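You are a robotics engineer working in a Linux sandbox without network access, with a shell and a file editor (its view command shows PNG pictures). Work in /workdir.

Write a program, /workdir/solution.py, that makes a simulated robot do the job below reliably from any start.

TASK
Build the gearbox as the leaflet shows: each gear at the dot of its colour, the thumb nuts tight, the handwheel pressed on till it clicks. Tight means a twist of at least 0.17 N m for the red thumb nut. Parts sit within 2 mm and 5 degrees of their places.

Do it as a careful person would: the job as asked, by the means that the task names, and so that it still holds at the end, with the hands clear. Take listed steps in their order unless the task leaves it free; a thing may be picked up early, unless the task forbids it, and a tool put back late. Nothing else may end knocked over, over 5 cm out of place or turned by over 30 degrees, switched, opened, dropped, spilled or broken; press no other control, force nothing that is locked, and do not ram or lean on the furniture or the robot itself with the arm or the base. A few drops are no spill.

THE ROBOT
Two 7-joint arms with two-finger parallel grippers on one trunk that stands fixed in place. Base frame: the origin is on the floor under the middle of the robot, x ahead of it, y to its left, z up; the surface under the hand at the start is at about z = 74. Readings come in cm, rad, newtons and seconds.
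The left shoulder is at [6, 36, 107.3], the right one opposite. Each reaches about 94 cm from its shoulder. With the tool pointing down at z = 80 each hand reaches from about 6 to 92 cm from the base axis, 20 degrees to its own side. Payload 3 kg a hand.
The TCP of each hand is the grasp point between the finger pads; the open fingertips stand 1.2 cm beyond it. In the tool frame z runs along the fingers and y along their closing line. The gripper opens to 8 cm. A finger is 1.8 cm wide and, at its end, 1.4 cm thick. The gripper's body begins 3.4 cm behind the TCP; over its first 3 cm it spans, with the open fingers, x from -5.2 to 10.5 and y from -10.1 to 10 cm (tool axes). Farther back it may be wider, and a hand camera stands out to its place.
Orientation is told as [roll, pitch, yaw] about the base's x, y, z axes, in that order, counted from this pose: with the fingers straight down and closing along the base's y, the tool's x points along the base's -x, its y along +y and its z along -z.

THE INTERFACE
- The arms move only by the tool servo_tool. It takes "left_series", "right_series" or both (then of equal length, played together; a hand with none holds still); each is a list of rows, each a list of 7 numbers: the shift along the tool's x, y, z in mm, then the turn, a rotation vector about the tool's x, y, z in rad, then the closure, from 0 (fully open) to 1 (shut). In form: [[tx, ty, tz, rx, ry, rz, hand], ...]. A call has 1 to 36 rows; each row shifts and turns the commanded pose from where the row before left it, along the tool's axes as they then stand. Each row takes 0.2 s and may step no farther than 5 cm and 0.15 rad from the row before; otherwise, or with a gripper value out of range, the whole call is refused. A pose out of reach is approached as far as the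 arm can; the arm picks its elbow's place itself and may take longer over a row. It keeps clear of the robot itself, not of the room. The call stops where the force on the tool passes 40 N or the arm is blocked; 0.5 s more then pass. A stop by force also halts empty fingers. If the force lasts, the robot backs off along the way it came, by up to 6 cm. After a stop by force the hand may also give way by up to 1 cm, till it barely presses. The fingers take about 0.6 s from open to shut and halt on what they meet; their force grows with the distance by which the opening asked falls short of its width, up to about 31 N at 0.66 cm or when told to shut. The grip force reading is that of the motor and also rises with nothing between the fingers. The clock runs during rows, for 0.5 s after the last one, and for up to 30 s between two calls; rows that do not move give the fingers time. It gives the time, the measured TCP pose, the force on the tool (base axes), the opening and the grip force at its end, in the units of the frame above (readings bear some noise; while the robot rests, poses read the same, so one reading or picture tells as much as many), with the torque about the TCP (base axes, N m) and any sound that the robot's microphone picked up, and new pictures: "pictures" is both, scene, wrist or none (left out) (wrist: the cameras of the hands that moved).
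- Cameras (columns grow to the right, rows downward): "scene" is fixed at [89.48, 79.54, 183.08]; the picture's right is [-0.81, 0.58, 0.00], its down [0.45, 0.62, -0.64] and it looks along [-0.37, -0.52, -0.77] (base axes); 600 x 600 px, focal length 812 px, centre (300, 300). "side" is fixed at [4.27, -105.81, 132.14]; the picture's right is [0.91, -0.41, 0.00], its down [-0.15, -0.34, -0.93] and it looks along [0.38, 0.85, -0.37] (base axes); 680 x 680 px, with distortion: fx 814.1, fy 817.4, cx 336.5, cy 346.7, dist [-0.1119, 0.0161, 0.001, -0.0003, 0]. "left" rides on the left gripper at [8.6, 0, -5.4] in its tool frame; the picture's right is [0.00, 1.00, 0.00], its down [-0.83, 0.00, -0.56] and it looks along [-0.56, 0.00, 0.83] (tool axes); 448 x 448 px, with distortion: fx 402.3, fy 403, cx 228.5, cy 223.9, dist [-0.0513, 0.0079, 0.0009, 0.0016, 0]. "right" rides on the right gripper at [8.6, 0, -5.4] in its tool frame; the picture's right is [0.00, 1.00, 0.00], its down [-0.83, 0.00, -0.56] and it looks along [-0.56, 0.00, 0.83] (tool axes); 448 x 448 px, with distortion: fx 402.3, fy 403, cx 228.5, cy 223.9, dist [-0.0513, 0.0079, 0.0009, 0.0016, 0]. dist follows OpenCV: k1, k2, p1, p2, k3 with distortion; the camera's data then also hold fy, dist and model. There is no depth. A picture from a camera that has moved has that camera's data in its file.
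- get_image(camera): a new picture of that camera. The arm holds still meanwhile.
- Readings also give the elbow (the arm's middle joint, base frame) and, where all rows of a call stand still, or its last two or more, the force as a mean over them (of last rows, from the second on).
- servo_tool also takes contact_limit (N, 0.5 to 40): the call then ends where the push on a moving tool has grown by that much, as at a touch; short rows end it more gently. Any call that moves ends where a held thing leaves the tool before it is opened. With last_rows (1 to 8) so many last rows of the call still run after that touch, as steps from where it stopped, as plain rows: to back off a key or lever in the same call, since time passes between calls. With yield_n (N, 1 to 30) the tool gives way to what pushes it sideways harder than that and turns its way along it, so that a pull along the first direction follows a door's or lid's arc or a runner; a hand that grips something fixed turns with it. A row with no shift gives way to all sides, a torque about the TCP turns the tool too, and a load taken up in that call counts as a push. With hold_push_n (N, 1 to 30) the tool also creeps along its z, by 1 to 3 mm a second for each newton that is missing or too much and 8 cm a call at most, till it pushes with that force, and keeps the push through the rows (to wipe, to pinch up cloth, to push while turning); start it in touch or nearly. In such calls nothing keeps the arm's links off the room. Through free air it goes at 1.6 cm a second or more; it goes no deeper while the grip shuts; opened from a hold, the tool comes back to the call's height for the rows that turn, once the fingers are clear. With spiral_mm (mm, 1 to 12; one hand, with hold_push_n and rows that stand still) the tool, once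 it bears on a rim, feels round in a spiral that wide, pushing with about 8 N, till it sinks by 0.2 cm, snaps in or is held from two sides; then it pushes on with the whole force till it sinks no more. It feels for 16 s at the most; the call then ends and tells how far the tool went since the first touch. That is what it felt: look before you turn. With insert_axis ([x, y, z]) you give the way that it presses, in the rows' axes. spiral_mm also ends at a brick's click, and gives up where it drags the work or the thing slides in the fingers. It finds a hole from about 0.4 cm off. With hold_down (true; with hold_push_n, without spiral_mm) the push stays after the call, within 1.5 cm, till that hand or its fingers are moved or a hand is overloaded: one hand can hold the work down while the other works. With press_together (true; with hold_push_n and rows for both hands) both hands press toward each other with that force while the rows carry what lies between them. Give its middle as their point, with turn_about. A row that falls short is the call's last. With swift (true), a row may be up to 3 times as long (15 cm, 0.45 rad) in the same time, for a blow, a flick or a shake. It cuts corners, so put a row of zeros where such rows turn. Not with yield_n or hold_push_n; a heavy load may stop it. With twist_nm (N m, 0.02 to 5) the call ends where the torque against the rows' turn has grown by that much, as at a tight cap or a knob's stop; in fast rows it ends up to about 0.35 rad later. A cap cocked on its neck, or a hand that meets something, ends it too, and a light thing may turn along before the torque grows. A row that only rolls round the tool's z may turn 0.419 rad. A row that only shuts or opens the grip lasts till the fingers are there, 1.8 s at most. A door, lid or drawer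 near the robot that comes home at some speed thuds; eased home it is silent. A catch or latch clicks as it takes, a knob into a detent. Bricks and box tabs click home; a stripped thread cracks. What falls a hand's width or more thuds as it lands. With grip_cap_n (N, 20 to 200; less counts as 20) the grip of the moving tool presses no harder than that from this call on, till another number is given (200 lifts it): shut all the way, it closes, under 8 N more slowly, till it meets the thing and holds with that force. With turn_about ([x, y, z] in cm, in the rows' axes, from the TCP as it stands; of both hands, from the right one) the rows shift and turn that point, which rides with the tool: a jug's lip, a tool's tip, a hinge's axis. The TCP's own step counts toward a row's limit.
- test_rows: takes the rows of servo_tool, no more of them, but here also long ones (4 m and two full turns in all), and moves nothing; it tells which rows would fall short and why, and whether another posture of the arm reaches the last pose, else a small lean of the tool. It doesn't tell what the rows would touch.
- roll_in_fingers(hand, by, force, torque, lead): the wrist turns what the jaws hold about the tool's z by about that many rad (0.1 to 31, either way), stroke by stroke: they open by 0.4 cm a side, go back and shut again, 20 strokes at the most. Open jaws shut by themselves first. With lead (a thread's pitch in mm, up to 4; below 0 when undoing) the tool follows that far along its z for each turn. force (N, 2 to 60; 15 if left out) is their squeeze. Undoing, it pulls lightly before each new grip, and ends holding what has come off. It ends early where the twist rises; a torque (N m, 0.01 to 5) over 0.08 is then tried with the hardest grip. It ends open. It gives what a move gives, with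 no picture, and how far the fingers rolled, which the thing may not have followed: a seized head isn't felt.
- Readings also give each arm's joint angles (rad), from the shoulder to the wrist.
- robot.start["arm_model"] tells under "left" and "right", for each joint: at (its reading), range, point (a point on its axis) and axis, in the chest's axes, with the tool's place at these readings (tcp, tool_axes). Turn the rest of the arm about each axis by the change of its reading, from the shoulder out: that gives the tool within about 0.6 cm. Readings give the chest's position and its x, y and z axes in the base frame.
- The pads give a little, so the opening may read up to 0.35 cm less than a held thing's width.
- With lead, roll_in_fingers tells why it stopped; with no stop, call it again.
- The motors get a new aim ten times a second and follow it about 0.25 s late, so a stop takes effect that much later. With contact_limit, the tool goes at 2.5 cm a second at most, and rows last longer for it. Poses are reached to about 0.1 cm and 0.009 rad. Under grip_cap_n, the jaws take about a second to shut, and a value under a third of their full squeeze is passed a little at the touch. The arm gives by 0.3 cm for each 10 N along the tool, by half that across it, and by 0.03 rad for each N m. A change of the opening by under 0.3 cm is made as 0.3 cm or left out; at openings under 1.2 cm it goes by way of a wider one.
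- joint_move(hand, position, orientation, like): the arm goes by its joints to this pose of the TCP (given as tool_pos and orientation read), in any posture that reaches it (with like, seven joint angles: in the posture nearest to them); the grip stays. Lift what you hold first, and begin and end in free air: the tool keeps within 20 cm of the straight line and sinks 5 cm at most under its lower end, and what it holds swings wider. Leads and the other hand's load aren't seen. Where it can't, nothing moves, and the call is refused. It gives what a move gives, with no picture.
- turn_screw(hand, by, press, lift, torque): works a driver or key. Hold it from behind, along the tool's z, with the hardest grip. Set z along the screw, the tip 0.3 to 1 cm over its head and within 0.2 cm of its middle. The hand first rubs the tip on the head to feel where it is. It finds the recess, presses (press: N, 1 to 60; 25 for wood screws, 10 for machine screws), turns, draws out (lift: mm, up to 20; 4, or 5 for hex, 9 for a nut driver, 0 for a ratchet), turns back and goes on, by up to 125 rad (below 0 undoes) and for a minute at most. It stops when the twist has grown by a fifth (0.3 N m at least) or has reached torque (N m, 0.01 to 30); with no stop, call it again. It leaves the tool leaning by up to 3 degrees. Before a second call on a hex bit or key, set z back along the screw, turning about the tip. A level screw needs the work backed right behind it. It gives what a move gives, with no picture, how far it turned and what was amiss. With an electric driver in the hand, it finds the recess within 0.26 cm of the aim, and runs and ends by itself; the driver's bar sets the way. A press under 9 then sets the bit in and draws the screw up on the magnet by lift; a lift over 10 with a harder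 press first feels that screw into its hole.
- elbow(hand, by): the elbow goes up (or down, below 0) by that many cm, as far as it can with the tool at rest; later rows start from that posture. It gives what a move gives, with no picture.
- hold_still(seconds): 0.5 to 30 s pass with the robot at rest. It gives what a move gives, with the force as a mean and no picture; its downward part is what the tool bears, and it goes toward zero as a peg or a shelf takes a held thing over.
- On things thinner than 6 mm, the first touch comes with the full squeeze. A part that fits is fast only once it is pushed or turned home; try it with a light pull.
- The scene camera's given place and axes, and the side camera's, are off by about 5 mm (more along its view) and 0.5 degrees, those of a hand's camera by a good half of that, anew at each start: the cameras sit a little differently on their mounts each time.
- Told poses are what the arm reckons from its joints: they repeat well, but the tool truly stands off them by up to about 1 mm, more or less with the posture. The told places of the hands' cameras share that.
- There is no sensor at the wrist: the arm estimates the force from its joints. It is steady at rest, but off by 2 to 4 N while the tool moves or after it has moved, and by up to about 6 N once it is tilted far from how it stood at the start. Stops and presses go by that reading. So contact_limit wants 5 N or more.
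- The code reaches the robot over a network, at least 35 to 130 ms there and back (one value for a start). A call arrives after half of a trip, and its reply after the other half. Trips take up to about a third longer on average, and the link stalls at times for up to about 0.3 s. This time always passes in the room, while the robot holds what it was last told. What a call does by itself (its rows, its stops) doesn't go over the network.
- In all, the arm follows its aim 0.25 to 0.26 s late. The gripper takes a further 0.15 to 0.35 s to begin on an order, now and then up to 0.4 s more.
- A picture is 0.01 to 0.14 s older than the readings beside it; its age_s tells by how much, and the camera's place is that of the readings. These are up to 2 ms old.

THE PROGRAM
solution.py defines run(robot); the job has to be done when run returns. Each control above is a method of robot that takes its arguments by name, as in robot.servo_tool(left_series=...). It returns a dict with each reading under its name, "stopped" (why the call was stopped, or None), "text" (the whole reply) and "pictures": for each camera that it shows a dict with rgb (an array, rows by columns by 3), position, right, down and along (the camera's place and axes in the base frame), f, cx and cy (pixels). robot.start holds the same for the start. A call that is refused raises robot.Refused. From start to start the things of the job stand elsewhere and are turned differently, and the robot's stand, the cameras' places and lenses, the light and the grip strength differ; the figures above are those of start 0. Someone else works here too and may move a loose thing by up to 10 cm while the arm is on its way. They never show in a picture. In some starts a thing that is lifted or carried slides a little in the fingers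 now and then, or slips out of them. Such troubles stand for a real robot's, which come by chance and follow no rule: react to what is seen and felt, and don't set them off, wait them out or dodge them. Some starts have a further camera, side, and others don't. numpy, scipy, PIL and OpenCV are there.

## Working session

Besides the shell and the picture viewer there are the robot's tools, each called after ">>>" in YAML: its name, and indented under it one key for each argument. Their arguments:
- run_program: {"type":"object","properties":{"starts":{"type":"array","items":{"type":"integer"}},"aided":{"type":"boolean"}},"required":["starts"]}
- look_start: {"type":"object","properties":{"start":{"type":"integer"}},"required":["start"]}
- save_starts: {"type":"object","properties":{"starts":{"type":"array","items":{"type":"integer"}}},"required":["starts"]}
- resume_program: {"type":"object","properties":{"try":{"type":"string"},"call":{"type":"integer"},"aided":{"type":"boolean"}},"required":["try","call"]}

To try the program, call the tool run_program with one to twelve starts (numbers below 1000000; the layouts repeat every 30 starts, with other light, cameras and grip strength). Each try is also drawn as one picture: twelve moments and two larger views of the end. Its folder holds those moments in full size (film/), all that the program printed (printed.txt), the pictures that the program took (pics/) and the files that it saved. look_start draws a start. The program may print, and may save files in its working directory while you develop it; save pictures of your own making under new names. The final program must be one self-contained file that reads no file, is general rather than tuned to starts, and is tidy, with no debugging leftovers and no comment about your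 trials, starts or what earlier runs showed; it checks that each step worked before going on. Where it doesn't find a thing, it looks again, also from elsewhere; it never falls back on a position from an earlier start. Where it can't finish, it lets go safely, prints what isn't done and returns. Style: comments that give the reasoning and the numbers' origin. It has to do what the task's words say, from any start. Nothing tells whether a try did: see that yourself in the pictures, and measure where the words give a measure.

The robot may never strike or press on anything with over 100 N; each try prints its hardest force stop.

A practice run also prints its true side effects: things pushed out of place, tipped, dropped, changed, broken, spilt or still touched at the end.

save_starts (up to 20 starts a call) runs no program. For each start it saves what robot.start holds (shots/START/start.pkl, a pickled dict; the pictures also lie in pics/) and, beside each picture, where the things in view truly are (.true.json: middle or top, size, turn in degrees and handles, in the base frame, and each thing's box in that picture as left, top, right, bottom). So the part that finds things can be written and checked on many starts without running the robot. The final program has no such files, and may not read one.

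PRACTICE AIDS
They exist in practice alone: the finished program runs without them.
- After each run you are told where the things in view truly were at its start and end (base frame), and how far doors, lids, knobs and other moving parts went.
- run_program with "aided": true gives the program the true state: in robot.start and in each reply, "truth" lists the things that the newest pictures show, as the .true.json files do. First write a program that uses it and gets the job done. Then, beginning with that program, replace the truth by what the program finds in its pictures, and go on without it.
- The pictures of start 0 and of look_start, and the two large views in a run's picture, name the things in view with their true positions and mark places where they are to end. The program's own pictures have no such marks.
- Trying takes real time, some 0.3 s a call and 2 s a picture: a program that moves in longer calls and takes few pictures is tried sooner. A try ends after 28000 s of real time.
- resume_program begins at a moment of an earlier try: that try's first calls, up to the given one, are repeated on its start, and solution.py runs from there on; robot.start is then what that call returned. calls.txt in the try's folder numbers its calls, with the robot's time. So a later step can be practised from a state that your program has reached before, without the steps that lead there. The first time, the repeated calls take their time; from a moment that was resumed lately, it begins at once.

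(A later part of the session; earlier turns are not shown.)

```bash
cd /workdir && ls && ls src dev && wc -l src/* && cat dev/x11.py
```

```text
__pycache__
dev
pics
runs
shots
solution.py
src
src_018
src_020
src_021
src_024
src_027
start0
v
dev:
D.py
build.py
cal0.py
calls
gears.py
hooks.py
lg
lib0.py
lib1.py
meas.py
mont.py
rolls
show.py
sits.py
slips.py
sub.py
t.py
t_bear.py
t_plate.py
t_plate2.py
t_regard.py
t_route.py
t_spare.py
t_stud.py
x1.py
x10.py
x11.py
x2.py
x3.py
x4.py
x5.py
x6.py
x7.py
x8.py
x9.py
x_all.py
x_drop.py
x_survey.py

src:
00_head.py
10_shapes.py
20_view.py
25_find.py
30_arm.py
40_bench.py
50_hands.py
60_job.py
   93 src/00_head.py
  207 src/10_shapes.py
  293 src/20_view.py
  198 src/25_find.py
  183 src/30_arm.py
  252 src/40_bench.py
  358 src/50_hands.py
  401 src/60_job.py
 1985 total
def run(robot):
    b=RESTORE(Fitter,robot,'/workdir/runs/028_start68/state_4.pkl'); arm=b.arms[0]; _N[0]=378; arm.closure=1-1.74/8
    rng=np.random.default_rng(0); T0=arm.tool; out=[]
    for rep in range(40):
        arm.closure=1.0; s=arm.servo(arm.still(1)); out.append((s or '-').split('limit at ')[-1][:3]+'/%.2f'%arm.opening)
        if arm.opening<0.3: break
        arm.set_jaws(1.74); here=arm.tool
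        arm.move(here@pose([0,rng.uniform(-0.3,0.3),0])@inverse(here)@pose([*here[:2,3],T0[2,3]],T0[:3,:3]))
    print(*out)
```

```bash
cd /workdir && cat src/00_head.py src/30_arm.py
```

```text
"""Builds the rewinder gearbox in the order of its leaflet.

Bearings into the base; blue, yellow and orange gear; spacers; top plate; bearings into
the plate; thumb nuts; handwheel. Everything is found with the two hand cameras, by
fitting the parts' outlines to the pictures. Each part is looked at before the grasp, in
the fingers, and again where it was put.

Lengths are in cm, angles in rad and forces in N, all in the base frame. A pose is a
4 x 4 matrix. The parts' sizes were measured in calibrated close-up pictures.
"""
from copy import copy
from dataclasses import dataclass
from functools import cached_property
from itertools import combinations, product

import cv2
import numpy as np
from scipy.spatial import cKDTree
from scipy.spatial.transform import Rotation

# ---------------------------------------------------------------- geometry

EX, EY, UP = np.eye(3)
DOWN = np.diag([-1.0, 1.0, -1.0])  # the tool's axes at orientation [0, 0, 0]
BENCH_Z = 74.0  # as told for the surface; the base's dots correct it for each arm
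rad = np.radians
norm = np.linalg.norm


def turn(vector):
    return cv2.Rodrigues(np.asarray(vector, float))[0]


def turn_of(matrix):
    return Rotation.from_matrix(matrix).as_rotvec()


def swing(a, b):
    """The smallest turn, as a vector, that takes the direction a into b."""
    axis = np.cross(a, b)
    if norm(axis) < 1e-9:
        return np.zeros(3) if a @ b > 0 else np.pi * unit(np.cross(a, [0.6, 0.8, 0.1]))
    return unit(axis) * np.arctan2(norm(axis), a @ b)


def unit(v):
    return v / np.maximum(norm(v, axis=-1, keepdims=True), 1e-12)


def wrap(angle, period=2 * np.pi):
    return (angle + period / 2) % period - period / 2


def heading(v):
    return np.arctan2(v[1], v[0])


def pose(place=(0, 0, 0), axes=None):
    T = np.eye(4)
    T[:3, 3] = place
    if axes is not None:
        T[:3, :3] = axes
    return T


def upright(place, yaw=0.0):
    return pose(place, turn(UP * yaw))


def inverse(T):
    return pose(-T[:3, :3].T @ T[:3, 3], T[:3, :3].T)


def apply(T, points):
    return np.asarray(points, float) @ T[:3, :3].T + T[:3, 3]


def raised(T, height):
    return pose(UP * height) @ T


def lean_of(T):
    """Angle between a pose's z axis and the vertical."""
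    return np.arccos(np.clip(T[2, 2], -1, 1))


def circle(radius, count=40, centre=(0, 0)):
    a = np.arange(count) * 2 * np.pi / count
    return np.c_[np.cos(a), np.sin(a)] * radius + centre


def at_height(ring, z):
    return np.c_[ring, np.full(len(ring), z)]

# ---------------------------------------------------------------- the arms

PARKING = np.array([36, 52, BENCH_Z + 34])  # for the idle left hand: before its shoulder


class Trouble(Exception):
    """A step did not work; the text says what was seen or felt."""


class Refusal(Trouble):
    """The robot would not make a move."""


class Link:
    """Calls the robot's controls, keeps the latest readings and listens for a click."""

    def __init__(self, robot):
        self.robot, self.readings, self.clicked = robot, robot.start, False

    def call(self, control, **arguments):
        try:
            self.readings = getattr(self.robot, control)(**arguments)
        except self.robot.Refused as refusal:
            raise Refusal(f"{control} was refused: {refusal}") from None
        self.clicked |= any("heard" in line and ("snap" in line or "click" in line)
                            for line in self.readings["text"].splitlines())
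        return self.readings


def tool_axes(yaw, pitch=0.0):
    """Fingers down, camera behind them as seen along yaw; pitch lifts the camera."""
    return turn(UP * yaw) @ turn(EY * pitch) @ DOWN


class Arm:
    def __init__(self, link, name):
        self.link, self.name, self.side = link, name, 1 if name == "left" else -1
        start = link.readings
        model = start["arm_model"][name]
        chest = pose(start["chest position"], np.array(start["chest axes"]).T)
        self.first_joints, self.limits = np.array(model["at"]), np.array(model["range"])
        self.pivots = apply(chest, model["point"])
        self.axes = unit(np.array(model["axis"]) @ chest[:3, :3].T)
        self.first_tool = chest @ pose(model["tcp"], np.array(model["tool_axes"]).T)
        self.eye = Eye(start["pictures"][name], self.tool)
        self.closure, self.level = 0.0, BENCH_Z  # level: the bench's height as this arm sees it
        self.load, self.grasp = None, None  # the thing it holds, and its pose in the tool
        self.hold = None  # where it holds that, or was last sent to
        self.barred = []  # tool poses that the robot has refused to go to

    def reading(self, what):
        return np.array(self.link.readings[f"{self.name}_{what}"], float)

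    @property
    def tool(self):
        axes = Rotation.from_euler("xyz", self.reading("orientation")).as_matrix() @ DOWN
        return pose(self.reading("tool_pos"), axes)

    @property
    def opening(self):
        return float(self.reading("grip_width"))

    @property
    def joints(self):
        return self.reading("joint angles")

    @property
    def has_lost_load(self):
        return self.opening < self.hold.width / 2

    def bearing_to(self, point):
        return heading(point - self.pivots[0])

    def forward(self, joints):
        """The tool's pose at these joint angles, with the joints' pivots and axes."""
        T, pivots, axes = np.eye(4), [], []
        for pivot, axis, angle in zip(self.pivots, self.axes, joints - self.first_joints):
            pivots.append(apply(T, pivot))
            axes.append(T[:3, :3] @ axis)
            spin = turn(axis * angle)
            T = T @ pose(pivot - spin @ pivot, spin)
        return T @ self.first_tool, np.array(pivots), np.array(axes)

    def may_go(self, T):
        """False near a refused pose, and within two hands' widths of the parked hand."""
        return norm(T[:2, 3] - PARKING[:2] * [1, -self.side]) > 26 and not any(
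            norm((T - bar)[:2, 3]) < 4 and norm((T - bar)[:3, :3]) < 0.7 for bar in self.barred)

    def solve(self, T):
        """Joint angles for a tool pose with the elbow straight up; None if out of reach."""
        if not self.may_go(T):
            return None
        way = self.bearing_to(T[:3, 3])
        level = turn(swing(T[:3, 2], -UP)) @ T[:3, :3] @ DOWN
        middle = self.limits.mean(1)
        roll = middle[6] + wrap(self.side * (heading(level[:, 0]) - way) - middle[6])
        joints = self.refine(np.array([-self.side * way, 0.4, 0, 1.8, 0, 0.94, roll]), T)
        return joints if self.room_in(joints) > 0.05 else None

    def refine(self, joints, T):
        """Newton's steps from these joint angles to those of a tool pose (NaN if they fail)."""
        for _ in range(20):
            now, pivots, axes = self.forward(joints)
            miss = np.r_[(T[:3, 3] - now[:3, 3]) / 50, turn_of(T[:3, :3] @ now[:3, :3].T)]
            if np.abs(miss).max() < 2e-4:
                return joints
            slopes = np.vstack([np.cross(axes, now[:3, 3] - pivots).T / 50, axes.T])
            slopes[:, 2] = 0  # the third joint would lean the elbow
            step = np.linalg.solve(slopes.T @ slopes + 1e-4 * np.eye(7), slopes.T @ miss)
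            joints = joints + step * min(1, 0.4 / np.abs(step).max())
        return np.full(7, np.nan)

    def room_in(self, joints):
        """How far the joints are from their limits. A nearly straight elbow counts as one."""
        return min(np.min(joints - self.limits[:, 0]), np.min(self.limits[:, 1] - joints),
                   joints[3] - 0.62)

    def rows(self, *poses, step=2.5):
        """Rows that lead the tool in straight lines through the poses."""
        rows, last = [], self.tool
        for goal in poses:
            first, shift = last, goal[:3, 3] - last[:3, 3]
            spin = turn_of(goal[:3, :3] @ last[:3, :3].T)
            count = int(max(norm(shift) / step, norm(spin) / 0.12)) + 1
            for share in np.arange(1, count + 1) / count:
                now = pose(first[:3, 3] + share * shift, turn(share * spin) @ first[:3, :3])
                change, last = inverse(last) @ now, now
                rows.append([*10 * change[:3, 3], *turn_of(change[:3, :3]), self.closure])
        return rows

    def still(self, count):
        return [[0.0] * 6 + [self.closure]] * count

    def servo(self, rows, **options):
        """Plays rows; gives the reason if they were stopped."""
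        for first in range(0, len(rows), 36):
            series = {f"{self.name}_series": np.array(rows[first:first + 36], float).tolist()}
            stopped = self.link.call("servo_tool", **series, **options)["stopped"]
            if stopped:
                return stopped
        return None

    def move(self, *poses, step=2.5, **options):
        return self.servo(self.rows(*poses, step=step), **options)

    def give(self, force):
        """A push makes the arm yield away from its shoulder, by a measured 0.009 cm a newton."""
        return 0.009 * force * unit((self.tool[:3, 3] - self.pivots[0]) * [1, 1, 0])

    def push(self, force, over=None, rows=7):
        """Presses straight down with that force, and steers the TCP over a point meanwhile."""
        axes, place = self.tool[:3, :3], self.tool[:3, 3]
        shift = 0 if over is None else (over - place) * [1, 1, 0]
        shift = shift - self.give(force - self.reading("wrist_force")[2])
        steering = [[*10 * shift @ axes / 3, 0, 0, 0, self.closure]] * 3
        self.servo(steering + self.still(rows - 3), hold_push_n=force,
                   insert_axis=(-axes[2]).tolist())

    def roll_wrist(self, angle):
        """Rolls the tool till the last joint has that angle, or is just clear of its stop."""
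        angle = np.clip(angle, *self.limits[6] + [0.2, -0.2])
        spin = (angle - self.joints[6]) * (self.axes[6] @ self.first_tool[:3, 2])
        self.move(*[self.tool @ upright([0, 0, 0], spin * share) for share in (1 / 3, 2 / 3, 1)])

    def feel_round(self, force, width):
        """Lets the robot search for a hole in a spiral of that width (mm)."""
        return self.servo(self.still(4), hold_push_n=force, spiral_mm=width,
                          insert_axis=(-self.tool[2, :3]).tolist())

    def jump(self, T, joints):
        """Goes by the joints, which also puts the elbow back up."""
        angles = Rotation.from_matrix(T[:3, :3] @ DOWN).as_euler("xyz")
        return self.link.call("joint_move", hand=self.name, position=T[:3, 3].tolist(),
                              orientation=angles.tolist(), like=joints.tolist())["stopped"]

    def set_jaws(self, opening):
        self.closure = float(np.clip(1 - opening / 8, 0, 1))
        self.servo(self.still(1))

    def look(self):
        picture = self.link.robot.get_image(camera=self.name)["pictures"][self.name]
        return View(self.eye, picture, self.tool, self.opening)
```

```bash
cd /workdir && cat src/40_bench.py src/50_hands.py
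```

```text
# ---------------------------------------------------------------- the bench and ways over it

HAND_BOXES = [  # in the tool's frame: palm, the block on its back, camera, stalk, wrist
    ([-3.1, -10.2, -10.5], [3.1, 10.2, -3.4]), ([-5.3, -2.2, -8.6], [-3.0, 2.2, -3.9]),
    ([6.5, -2.2, -9.0], [10.7, 2.2, -4.1]), ([3.0, -1.2, -10.5], [8.0, 1.2, -5.5]),
    ([-6.5, -6.5, -28.0], [6.5, 6.5, -10.5])]
CORNERS = np.array(list(product((0, 1), repeat=3)))
CRUISE = BENCH_Z + 15  # a carried gear then passes over the finished gearbox


def gaps(boxes, tool, cloud, floor=BENCH_Z):
    """Each box's distance from the bench top and a cloud of points (below 0: overlap)."""
    low, high = np.array(boxes, float).transpose(1, 0, 2)[:, :, None]
    over_bench = apply(tool, low + CORNERS * (high - low))[..., 2].min(1) - floor
    local = apply(inverse(tool), cloud)
    local = local[np.all((local > low.min(0) - 3) & (local < high.max(0) + 3), axis=1)]
    outside = np.maximum(low - local, local - high)
    apart = norm(np.maximum(outside, 0), axis=2) + np.minimum(outside.max(2), 0)
    return np.minimum(apart.min(1, initial=3.0), over_bench)


def clearance(tool, opening, cloud):
    """The room round the fingers and round the rest of the hand."""
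    return gaps([*finger_boxes(opening)], tool, cloud).min(), gaps(HAND_BOXES, tool, cloud).min()


def backed(tool, distance):
    return tool @ pose([0, 0, -distance])


class Bench:
    """What is known to stand on the bench, and how the arms get about between it."""

    def __init__(self, robot):
        self.link = Link(robot)
        self.arms = [Arm(self.link, name) for name in ("left", "right")]
        self.things, self.base, self.leaflet, self.plan = [], None, None, None
        self.working = None

    def cloud(self, near=None, without=()):
        clouds = [thing.cloud for thing in self.things if thing not in without
                  and all(thing is not arm.load for arm in self.arms)]
        cloud = np.concatenate([np.zeros((0, 3)), *clouds])
        return cloud if near is None else cloud[norm((cloud - near)[:, :2], axis=1) < 24]

    def room(self, arm, tool, cloud):
        """The least gap round the hand and what it carries."""
        boxes = [*finger_boxes(arm.opening), *HAND_BOXES]
        if arm.load:
            own = apply(arm.grasp, arm.load.shape.cloud)
            boxes.append((own.min(0), own.max(0)))
        return gaps(boxes, tool, cloud).min()

    def route(self, arm, goal):
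        """Up, across by the joints, and down: the lowest such way that is clear."""
        cloud, here = self.cloud(), arm.tool
        tight = min(2.0, self.room(arm, here, cloud) - 0.2, self.room(arm, goal, cloud) - 0.2)
        need = max(tight, 1.0)  # however tight its ends, the way across must have room
        for height in (0, CRUISE, CRUISE + 6, CRUISE + 12, CRUISE + 19):
            top, over = (raised(T, max(0.0, height - T[2, 3])) for T in (here, goal))
            first, last = arm.refine(arm.joints, top), arm.solve(over)
            if last is None or not arm.room_in(first) > -0.1:
                continue
            count = int(np.abs(last - first).max() / 0.05) + 2
            across = [arm.forward(joints)[0] for joints in np.linspace(first, last, count)]
            upward = [raised(T, rise) for T, end in ((here, top), (goal, over))
                      for rise in np.arange(2.0, end[2, 3] - T[2, 3], 2.0)]
            if (all(self.room(arm, T, cloud) >= need for T in across)
                    and all(self.room(arm, T, cloud) >= tight for T in upward)):
                return top, over, last
        raise Trouble(f"no clear way for the {arm.name} hand")

    def travel(self, arm, goal):
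        """Takes a hand through free air, after the other one has got out of the way."""
        if self.working not in (None, arm):
            self.park(self.working)
        self.working = arm
        top, over, joints = self.route(arm, goal)
        stopped = top[2, 3] > arm.tool[2, 3] + 0.2 and arm.move(top)
        if not stopped and arm.tool[2, 3] < top[2, 3] - 0.7:
            arm.roll_wrist(arm.joints[6])
            stopped = "it can't rise"
        try:
            stopped = stopped or self.swing_to(arm, over, joints)
        except Refusal:  # the robot's own body is in the way
            arm.barred.append(goal)
            raise
        stopped = stopped or over[2, 3] > goal[2, 3] + 0.05 and arm.move(goal)
        if stopped:
            raise Trouble(f"the {arm.name} hand was stopped on its way: {stopped}")

    def swing_to(self, arm, goal, joints, splits=3):
        """A joint move; the robot refuses wide arcs, so those are made in halves."""
        try:
            return arm.jump(goal, joints)
        except Refusal:
            if not splits:
                raise
        half = (arm.joints + joints) / 2
        return (self.swing_to(arm, arm.forward(half)[0], half, splits - 1)
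                or self.swing_to(arm, goal, joints, splits - 1))

    def park(self, arm):
        self.travel(arm, pose(PARKING * [1, arm.side, 1], tool_axes(0)))
        self.working = None

    # ------------------------------------------------------------ looking

    def look(self, arm):
        view = arm.look()
        view.base = self.base and self.base.pose
        return view

    @staticmethod
    def aimed(arm, point, way, slope, distance):
        """The tool's pose at which its camera looks at point, along way and down by slope."""
        along = arm.eye.mount[:3, 2]
        axes = tool_axes(way, slope - np.arcsin(along[2]))
        return pose(point - axes @ (arm.eye.mount[:3, 3] + distance * along), axes)

    def view(self, arm, point, way, slope=rad(52), distance=20.0, subject=None):
        """Takes a picture of a point, from as near the wished-for side as there is room."""
        cloud, others = self.cloud(point), self.cloud(point, [subject])
        others = others[others[:, 2] > point[2]] - point
        options = []
        for aside, steeper, farther in product((0, 20, -20, 40, -40, 65, -65), (0, 12, -12, 24),
                                               (0, 4, 9)):
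            T = self.aimed(arm, point, way + rad(aside), slope + rad(steeper), distance + farther)
            sight = unit(apply(T, arm.eye.mount[:3, 3]) - point)
            hidden = np.any(norm(np.cross(others, sight), axis=1) < 1.0) and subject is not None
            options.append((abs(aside) / 20 + abs(steeper) / 12 + farther / 4 + 3 * hidden, T))
        for _, T in sorted(options, key=lambda option: option[0]):
            if arm.solve(T) is not None and self.room(arm, T, cloud) > 2.0:
                self.travel(arm, T)
                return self.look(arm)
        raise Trouble(f"the {arm.name} camera can't get a view of {np.round(point)}")

    def sweep(self, shift=(0, 0)):
        """Overlapping pictures of the whole bench, from over the height of the leaflet."""
        views = []
        for arm, columns in zip(self.arms, ((52, 34, 16), (-38, -20, -2))):
            for number, y in enumerate(columns):
                for x in (54, 38, 22)[::-1 if number % 2 else 1]:
                    T = self.aimed(arm, np.r_[np.add([x, y], shift), BENCH_Z + 40], 0, rad(70), 0)
                    if arm.solve(T) is not None:
                        self.travel(arm, T)
                        views.append(self.look(arm))
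        return views

    def survey(self):
        """Finds the fixed things, calibrates both cameras on the base, and lists the parts."""
        for arm in self.arms:
            arm.move(raised(arm.tool, max(0.0, PARKING[2] - arm.tool[2, 3])))
        self.park(self.arms[1])
        views = self.sweep()
        for arm in self.arms:
            arm.eye.balance([view for view in views if view.eye is arm.eye])
        base = find_base(views)
        if base is None:
            views += self.sweep((8, 9))
            base = find_base(views)
        if base is None:
            raise Trouble("the base's three dots are nowhere to be seen")
        self.base, self.leaflet = Thing(BASE, base, fitted=True), find_leaflet(views, base)
        self.things = [self.base, *filter(None, [self.leaflet])]
        for arm in self.arms[::-1]:
            self.calibrate(arm)
        self.list_loose(views)

    def list_loose(self, views):
        """Brings the list of loose things up to date with these views."""
        for view in views:
            view.base = self.base.pose
        self.plan = Plan(views, BENCH_Z)

        def still_there(part):
            near = showing(views, part.middle, 3)
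            return likeness(part.kind, fit(part.shape, part.pose, near, np.divide(LEVEL, 3),
                                           (4, 3, 2)), near) > LIKELY + 0.1

        self.things = [thing for thing in self.things if thing.fitted or thing is self.leaflet
                       or thing.kind and still_there(thing)]
        self.things += find_racks(views)
        self.add_parts(views)

    def missing(self, kind):
        return kind.count - sum(thing.kind is kind for thing in self.things)

    def add_parts(self, views):
        for kind in filter(self.missing, KINDS):
            known = [thing for thing in self.things if thing.kind is kind]
            self.things += find_parts(kind, views, self.open_to_parts, known)[:self.missing(kind)]

    def look_round(self, point):
        """Close views of a place from four sides, for what hides or lies oddly there."""
        arm = min(self.arms, key=lambda arm: norm(arm.pivots[0] - point))
        return [self.view(arm, point, arm.bearing_to(point) + rad(aside), rad(58), 28)
                for aside in (-75, -30, 30, 75)]

    def take_stock(self):
        """Looks over the whole bench anew. A part that is missed may be in the gearbox."""
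        views = self.sweep()
        near = showing(views, self.base.middle)
        if match(BASE, self.base.pose, near, 3) < 0.35:
            self.shift_gearbox(find_moved_base(views, self.base.pose) @ inverse(self.base.pose))
        self.list_loose(views)
        if any(map(self.missing, KINDS)):
            self.add_parts(self.look_round(self.base.middle))

    def shift_gearbox(self, change):
        change = upright(change[:3, 3], heading(change[:, 0]))  # else rounding errors would grow
        for thing in self.things:
            if thing.fitted:
                thing.pose = change @ thing.pose

    def track_gearbox(self, arm, views):
        """Follows the base, which slides a little when pushed, by its outline or the plate's."""
        self.shift_gearbox(pose(UP * (arm.level - self.base.pose[2, 3])))
        covered = any(thing.fitted and thing.kind is PLATE for thing in self.things)
        mark, was = (PLATE_OUTLINE, PLATE_Z) if covered else (BASE, 0)
        was = raised(self.base.pose, was)
        T = fit(mark, was, views, [0.3, 0.3, 0, 0, 0, 0.02], (14, 8, 5, 3, 2))
        if match(mark, T, views, 1.5) < 0.25:
            raise Trouble("the gearbox is not where it was")
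        if not covered:  # the dots are truer than the outline
            T = fit(DOTS, T, views, [0.05, 0.05, 0, 0, 0, 0.002], (3, 2))
        self.shift_gearbox(T @ inverse(was))

    def open_to_parts(self, point):
        """False on and behind the leaflet, whose drawings have the parts' colours."""
        if self.leaflet is None:
            return True
        _, along, before = apply(inverse(self.leaflet.pose), point)
        return abs(along) > 23 or before > 1.0

    def calibrate(self, arm):
        """Finds how the camera sits on the hand, from views of the dots from all round."""
        dots = apply(self.base.pose, [0, 3.6, BLOCK_TOP])
        way, views = arm.bearing_to(dots), []
        for aside, slope, distance, offset in (
                (0, 56, 28, (-5, 6)), (0, 56, 28, (-5, -6)), (0, 36, 24, (0, 0)),
                (0, 76, 20, (0, 0)), (65, 56, 20, (3, 0)), (30, 56, 18, (-2, 0)),
                (-35, 56, 18, (2, 0)), (-80, 56, 20, (-2, 0))):
            looking = way + arm.side * rad(aside)
            point = dots + turn(UP * looking) @ [*offset, 0]
            views.append(self.view(arm, point, looking, rad(slope), distance))
        self.base.pose = fit(DOTS, self.base.pose, views, [1, 1, 0.1, 0, 0, 0.1],
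                             (14, 10, 6, 4, 3, 2, 2), [0.3, 0.3, 0.3, 0.01, 0.01, 0.01])
        arm.level = self.base.pose[2, 3]
        if match(DOTS, self.base.pose, views, 1.5) < 0.5:
            raise Trouble(f"the {arm.name} camera's pictures of the base don't agree")

# ---------------------------------------------------------------- taking and carrying

JAW_ROOM = 1.0  # the jaws open this much wider than the part
HOVER = 5.0  # the last look is taken from this far before a grasp
TOUCH = 8  # N; the force reading wanders by up to 5 N in free air
PITCHES = (0, 6, 12, 20, 30, 40, 46, 56, 66, 80, 95, 110, 122, 134, 142, 152, 165, 180)
DETOUR = 15  # cost of a grasp after which the part must be set down and taken anew
# The hand rolls by two lobes to turn a nut, and by a small gear's tooth to mesh it.
ROLLS = {NUT: np.pi / 2, YELLOW: np.pi / 6, PINION: np.pi / 6}


def tilt_of(tool):
    """Angle between the fingers and straight down."""
    return np.pi - lean_of(tool)


def squared(hold, grasp):
    """Shutting pads centre a part between them and turn its axis square to their line."""
    axis, held = grasp[:3, 2], UP * hold.height
    shift = -EY * apply(grasp, held)[1]
    return nudged(grasp, np.r_[shift, swing(axis, unit(axis * [1, 0, 1]))], held)


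class Hands(Bench):
    """Chooses grasps, picks parts up and sets them down."""

    def strain(self, arm, tool, opening, cloud):
        """The cost of working at a tool pose: little room, or the camera turned far round."""
        fingers, body = clearance(tool, opening, cloud)
        if fingers < 0.04 or body < 0.35:
            return np.inf
        round_about = wrap(heading(-tool[:3, 0]) - arm.bearing_to(tool[:3, 3]) + arm.side * 0.4)
        return 6 * (0.7 - min(fingers, 0.7)) + (2 - min(body, 2)) + 0.3 * abs(round_about)

    @staticmethod
    def reaches(arm, tool, rise=HOVER):
        return all(arm.solve(T) is not None for T in (tool, raised(tool, rise)))

    def placing(self, arm, grasp, seat):
        """The best turn about a seat's axis for fitting a held part: (cost, tool, rise).

        rise is how far over the seat the part is let go. Only a spacer may be let go
        early, as its stud guides it the rest of the way.
        """
        kind, foot = seat.kind, apply(self.base.pose, seat.place)
        spins = (0, np.pi) if kind is PLATE else rad(np.arange(0, 360, 15))
        tools = [self.base.pose @ upright(seat.place, spin) @ inverse(grasp) for spin in spins]
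        if tilt_of(tools[0]) > rad(kind.slant):
            return np.inf, None, 0
        cloud = self.cloud(foot)
        cloud = cloud[norm((cloud - foot)[:, :2], axis=1) > 0.7]  # less what it goes on
        swept = round(ROLLS.get(kind, 0) / spins[1]) + 1
< truncated lines 307-342 >
...t: (cost, hold, the part's pose in the tool's frame)."""
        for hold in (thing.kind.hold, *thing.kind.spare_holds):
            cost, grasp = self.grasping_by(arm, thing, hold, seat)
            if grasp is not None:
                return cost, hold, grasp
        return np.inf, None, None

    def grasping_by(self, arm, thing, hold, seat):
        kind, cloud, own = thing.kind, self.cloud(thing.middle), thing.cloud
        spins = (0, np.pi) if kind is PLATE else rad(np.arange(0, 360, 7.5))
        shifts = (0, 2, -2, 3.8, -3.8) if kind is PLATE else (0,)
        lobe = {NUT: np.pi / 4, WHEEL: np.pi / 5}.get(kind)
        opening, shut = hold.width + JAW_ROOM, [*finger_boxes(hold.width + 0.3)]
        best = (np.inf, None)
        if norm((thing.middle - arm.pivots[0])[:2]) > 92:
            return best
        for pitch in sorted({sign * p for p in PITCHES for sign in (1, -1)}, key=abs):
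            least = 2 * DETOUR if hold is not kind.hold else DETOUR * (abs(pitch) > kind.slant)
            if abs(pitch) / 4 + least > best[0]:
                break
            options = []
            for spin, shift in product(spins, shifts):
                axes = thing.pose[:3, :3] @ tool_axes(spin, rad(pitch))
                if tilt_of(axes) > rad(52) or abs(axes[2, 1]) > 0.42:
                    continue
                grips = [*self.grips(thing, hold, axes, shift)]
                if min(clearance(grips[0][1], opening, cloud)) < -0.7:
                    continue  # more than the other grips could make up for
                cost = abs(pitch) / 4 + abs(shift) / 3 + 3 * abs(axes[2, 1])
                if lobe:  # the pads should meet two lobes each, or the part turns
                    cost += abs(wrap(spin + np.pi / 2 - lobe / 2, lobe)) * 2
                for price, tool in grips:
                    strain = self.strain(arm, tool, opening, cloud)
                    if strain < np.inf and gaps(shut, backed(tool, -0.2), own, 0).min() > 0:
                        options.append((cost + price + strain, tool))
                        break
            for cost, tool in sorted(options, key=lambda option: option[0]):
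                if cost < best[0] and self.reaches(arm, tool) and all(
                        min(clearance(T, opening, cloud)) > 0.04
                        for T in (backed(tool, 1), backed(tool, 2.5), backed(tool, HOVER))
                        ) and arm.solve(backed(tool, HOVER)) is not None:
                    grasp = inverse(tool) @ thing.pose
                    cost += least or min(self.placing(arm, squared(hold, grasp), seat)[0], DETOUR)
                    best = min(best, (cost, grasp), key=lambda option: option[0])
                    break
        return best

    def inspect(self, arm, thing):
        """Looks at a part from two sides and takes its pose from those pictures."""
        kind, expected = thing.kind, thing.middle
        way = arm.bearing_to(expected) - arm.side * rad(15)
        views = [self.view(arm, expected, way + rad(aside), rad(50),
                           17 + 1.1 * thing.shape.radius, thing) for aside in (-38, 38)]
        T, score = recognise(kind, expected, views)
        if score < LIKELY:  # it may have toppled
            others = [other for other in self.things if other.kind is kind and other is not thing]
            near = find_parts(kind, views, lambda point: norm(point - expected) < 4, others)
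            if not near:
                raise Trouble(f"the {kind.name} is not where it was seen")
            T = near[0].pose
        thing.pose = T
        return views

    def settle(self, arm, goal, tolerance=0.05):
        """The joints stick a little, so what is left of a move is tried again."""
        for _ in range(3):
            if norm(arm.tool[:2, 3] - goal[:2, 3]) < tolerance:
                break
            arm.move(goal)

    def grip(self, arm, thing, hold, grasp):
        """Takes a last look from just before the part, moves round it and shuts the jaws."""
        kind, arm.hold = thing.kind, hold
        arm.set_jaws(hold.width + JAW_ROOM + 1)
        self.travel(arm, backed(thing.pose @ inverse(grasp), HOVER))
        views = [self.look(arm)]
        thing.pose = fit(kind.shape, thing.pose, views, [0.1, 0.1, 0.02, 0, 0, 0.02], (4, 3, 2, 2))
        if likeness(kind, thing.pose, views) < LIKELY - 0.15:
            raise Trouble(f"the {kind.name} has moved")
        tool = thing.pose @ inverse(grasp)
        arm.set_jaws(hold.width + JAW_ROOM)
        arm.move(tool, contact_limit=TOUCH + 1)
        if norm(arm.tool[:3, 3] - tool[:3, 3]) > 0.3:
            arm.move(backed(tool, HOVER))
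            raise Trouble(f"the hand met something on its way to the {kind.name}")
        arm.set_jaws(0)
        if not -0.4 < arm.opening - hold.width < 0.25:
            width = arm.opening
            self.let_go(arm)
            raise Trouble(f"the jaws shut to {width} cm, which is not the {kind.name}")
        arm.load, arm.grasp = thing, squared(hold, inverse(arm.tool) @ thing.pose)

    def lift(self, arm, height):
        """Raises the held part. One that sticks is let go, or the gearbox would come along."""
        kind, start = arm.load.kind, arm.tool
        stopped = arm.move(raised(start, height), step=0.5, contact_limit=TOUCH + 1)
        if stopped:
            if not arm.has_lost_load:
                arm.move(start, contact_limit=TOUCH)
            self.let_go(arm)
            raise Trouble(f"lifting the {kind.name}: {stopped}")

    def pick(self, arm, thing, hold, grasp):
        self.grip(arm, thing, hold, grasp)
        self.lift(arm, HOVER)
        self.regard(arm, self.look(arm))

    def regard(self, arm, view):
        """Measures how the part sits in the fingers now, as it may have slid or tipped."""
        kind, held = arm.load.kind, view.tool @ arm.grasp
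        if arm.has_lost_load:
            raise Trouble(f"the {kind.name} has slipped out of the fingers")
        views, best = [view.seen_from(held)], (0, None)
        steady, slid = [0.05, 0.05, 0.15, 0, 0, 0.1], [0.12, 0.12, 0.4, 0.08, 0.08, 0.2]
        # Between flat pads it can only sag, or swing about their line.
        guesses = [(0.85, slid, slide, 0) for slide in (0, 0.5, 1)] + [
            (0.7, slid, 0, sign * angle) for angle in (10, 22, 38) for sign in (1, -1)]
        for enough, spread, slide, angle in [(1, steady, 0, 0), *guesses]:
            if best[0] < enough:
                step = np.r_[-held[2, :3] * slide, arm.grasp[1, :3] * rad(angle)]
                T = fit(kind.shape, nudged(pose(), step, UP * arm.hold.height), views, spread,
                        (10, 6, 4, 2, 2))
                T = polish(kind, T, views, np.multiply(spread, [0.3] * 5 + [1]))
                doubt = 0.07 * (spread is slid) + 0.05 * (angle != 0)
                best = max(best, (likeness(kind, T, views) - doubt, T), key=lambda b: b[0])
        if best[0] > LIKELY:  # a spacer can't be made out before the white leaflet
            arm.grasp = arm.grasp @ best[1]

    @staticmethod
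    def touch_down(arm, goal):
        """Goes down till something bears; slowly, as steel on steel makes a sharp knock."""
        arm.move(raised(goal, -0.2), step=0.2, contact_limit=TOUCH)

    @staticmethod
    def ease(arm):
        """Takes a push off gently, so that the hand doesn't spring aside."""
        if arm.reading("wrist_force")[2] > 7:
            arm.push(3, rows=5)

    def let_go(self, arm):
        """Opens the jaws and draws the hand back along its fingers."""
        arm.set_jaws(arm.hold.width + JAW_ROOM)
        if arm.load:
            arm.load.pose, arm.load = arm.tool @ arm.grasp, None
        self.back_off(arm, backed(arm.tool, HOVER + 1))

    @staticmethod
    def back_off(arm, goal, step=2.5):
        """A move out of touch may be stopped by the force that it starts from."""
        if all(arm.move(goal, step=step) for _ in range(3)):
            raise Trouble(f"the {arm.name} hand is caught")

    def stretch(self, points):
        """For each arm, how far points lie outside its best range: 40 to 70 cm off the shoulder."""
        return np.array([np.maximum(abs(norm((points - arm.pivots[0])[..., :2], axis=-1) - 55) - 15, 0)
                         for arm in self.arms])

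    def free_spots(self, radius, near):
        """Places on bare bench with room for a part and the fingers; the handiest first."""
        cells = 2 * int((radius + 2) / Plan.CELL) + 1
        bare = cv2.erode(cv2.blur(self.plan.share["bench"], (5, 5)), np.ones((cells, cells)))
        spots = self.plan.points[::8, ::8][bare[::8, ::8] > 0.6]
        room = cKDTree(self.cloud()[:, :2]).query(spots[:, :2])[0] - radius
        costs = self.stretch(spots).sum(0) + 2 * np.maximum(7 - room, 0) + norm(spots - near, axis=1) / 10
        chosen = []
        for spot in spots[np.argsort(costs)][room[np.argsort(costs)] > 2]:
            if all(norm(spot - other) > 3 for other in chosen) and len(chosen) < 16:
                chosen.append(spot)
        return chosen

    def resting(self, arm):
        """The tool's pose for putting the held part on the bench, as upright as can be."""
        kind, grasp, opening = arm.load.kind, arm.grasp, arm.hold.width + JAW_ROOM
        across = grasp[:3, :3].T @ EY  # the jaws' line, in the part's frame
        spots = self.free_spots(min(kind.shape.radius, 3), arm.tool[:3, 3])
        # A nut rights itself from 30 degrees, and stays on its edge from 70 to 115.
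        for lean in (0, 8, 15, 22, 30, 45, 60, 75, 90, 105, 112, 125, 140, 160, 180):
            for spot in spots:
                cloud, options = self.cloud(spot), []
                for sign, yaw in product((1, -1)[:1 + (lean > 0)], rad(np.arange(0, 360, 20))):
                    T = pose(axes=turn(UP * yaw) @ turn(across * sign * rad(lean)))
                    own = apply(T, kind.shape.cloud)
                    place = spot - np.r_[apply(T, kind.shape.middle)[:2], own[:, 2].min()]
                    tool = pose(place) @ T @ inverse(grasp)
                    if tilt_of(tool) < rad(52):
                        cost = self.strain(arm, raised(tool, 0.1), opening, cloud)
                        options.append((cost, tool, own + place))
                others = cKDTree(np.r_[cloud[:, :2], [[0, 0]]])
                for cost, tool, own in sorted(options, key=lambda option: option[0]):
                    if (cost < np.inf and others.query(own[:, :2])[0].min() > 1
                            and self.plan.share["bench"][self.plan.cells(own)].mean() > 0.85
                            and self.reaches(arm, tool)):
                        return tool
        return arm.load.pose @ inverse(grasp)  # back where it was taken from

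    def set_down(self, arm):
        tool = self.resting(arm)
        self.travel(arm, raised(tool, 2.5))
        before = arm.grasp
        self.regard(arm, self.look(arm))
        sunk = (tool @ before)[2, 3] - (tool @ arm.grasp)[2, 3]
        self.touch_down(arm, raised(tool, sunk))
        self.ease(arm)
        self.let_go(arm)

    # ------------------------------------------------------------ getting a part into the open

    def slides(self, thing):
        """The ways that a part can slide along, those that end in most room first."""
        middle, own, cloud = thing.middle, thing.cloud, self.cloud(thing.middle, [thing])
        beside = cKDTree(cloud[cloud[:, 2] > own[:, 2].min() + 0.3, :2])
        need = min(beside.query(middle[:2])[0] - 0.1, thing.shape.radius + 0.3)
        if need < 0.3:
            return []  # it sits on a peg

        def room(step):  # for an upright hand, turned the best way
            return max(min(1.5, *clearance(pose(middle + step + UP, tool_axes(yaw)),
                                           thing.kind.hold.width + JAW_ROOM, cloud))
                       for yaw in rad(np.arange(0, 360, 15)))

        steps = [turn(UP * way) @ EX * length
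                 for way, length in product(rad(np.arange(0, 360, 15)), (2.5, 4, 6, 9))]
        return sorted((step for step in steps
                       if beside.query(np.linspace(middle, middle + step, 19)[:, :2])[0].min() > need
                       and self.plan.share["bench"][self.plan.cells(own + step)].mean() > 0.7),
                      key=lambda step: (norm(step) + self.stretch(middle + step).min()) / 10
                      - room(step))

    def shoving(self, arm, thing, step):
        """A pose of the shut fingertips just behind a part, with room to go on by step."""
        way, own, cloud = unit(step), thing.cloud, self.cloud(thing.middle, [thing])
        shut, corners = [*finger_boxes(0)], [-0.9, -1.4, 0.7] + CORNERS * [1.8, 2.8, 0.5]
        # The nearer upright the hand and the squarer a fingertip's face to the push, the better.
        for tilt, skew, quarter, toward, height in product(
                (0, 12, 24, 36, 48), (0, 15, -15, 30, -30, 45), range(0, 360, 90),
                range(0, 360, 30), (0.2, 0.5)):
            if not tilt and toward:
                continue
            axes = (turn(turn(UP * rad(toward)) @ EX * rad(tilt))
                    @ tool_axes(heading(way) + rad(quarter + skew)))
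            tips = corners @ axes.T
            front = tips[tips @ way > np.max(tips @ way) - 0.5].mean(0)
            level = own[:, 2].min() + max(0.3, height * np.ptp(own[:, 2])) - tips[:, 2].min()
            tool = pose([*(thing.middle - front)[:2], level], axes)
            tool = pose(-way * (np.max((thing.middle - own) @ way) + 0.3)) @ tool
            if self.strain(arm, tool, 0, cloud) == np.inf:
                continue
            poses = [backed(tool, HOVER), backed(tool, 2), tool, pose(step / 2) @ tool,
                     pose(step) @ tool]
            if (all(gaps(shut, T, own).min() > 0.1 for T in poses[:3])
                    and all(self.strain(arm, T, 0, cloud) < np.inf for T in poses)
                    and all(arm.solve(T) is not None for T in poses[::2])):
                return tool
        return None

    def shove(self, thing):
        """Pushes a hemmed-in part toward where the hand has room to grasp it."""
        arms = [self.arms[n] for n in np.argsort(self.stretch(thing.middle))]
        for step, arm in product(self.slides(thing)[:12], arms):
            tool = self.shoving(arm, thing, step)
            if tool is not None:
                arm.set_jaws(0)
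                self.travel(arm, backed(tool, HOVER))
                if not arm.move(tool, contact_limit=TOUCH + 1):
                    arm.move(pose(step) @ tool, step=0.5, contact_limit=TOUCH + 1)
                    thing.pose = pose((arm.tool - tool)[:3, 3] * [0.9, 0.9, 0]) @ thing.pose
                self.back_off(arm, pose(-unit(step) * 0.3) @ backed(arm.tool, HOVER))
                arm.set_jaws(thing.kind.hold.width + JAW_ROOM + 1)
                return
        raise Trouble(f"there is no room to grasp or to push the {thing.kind.name}")
```

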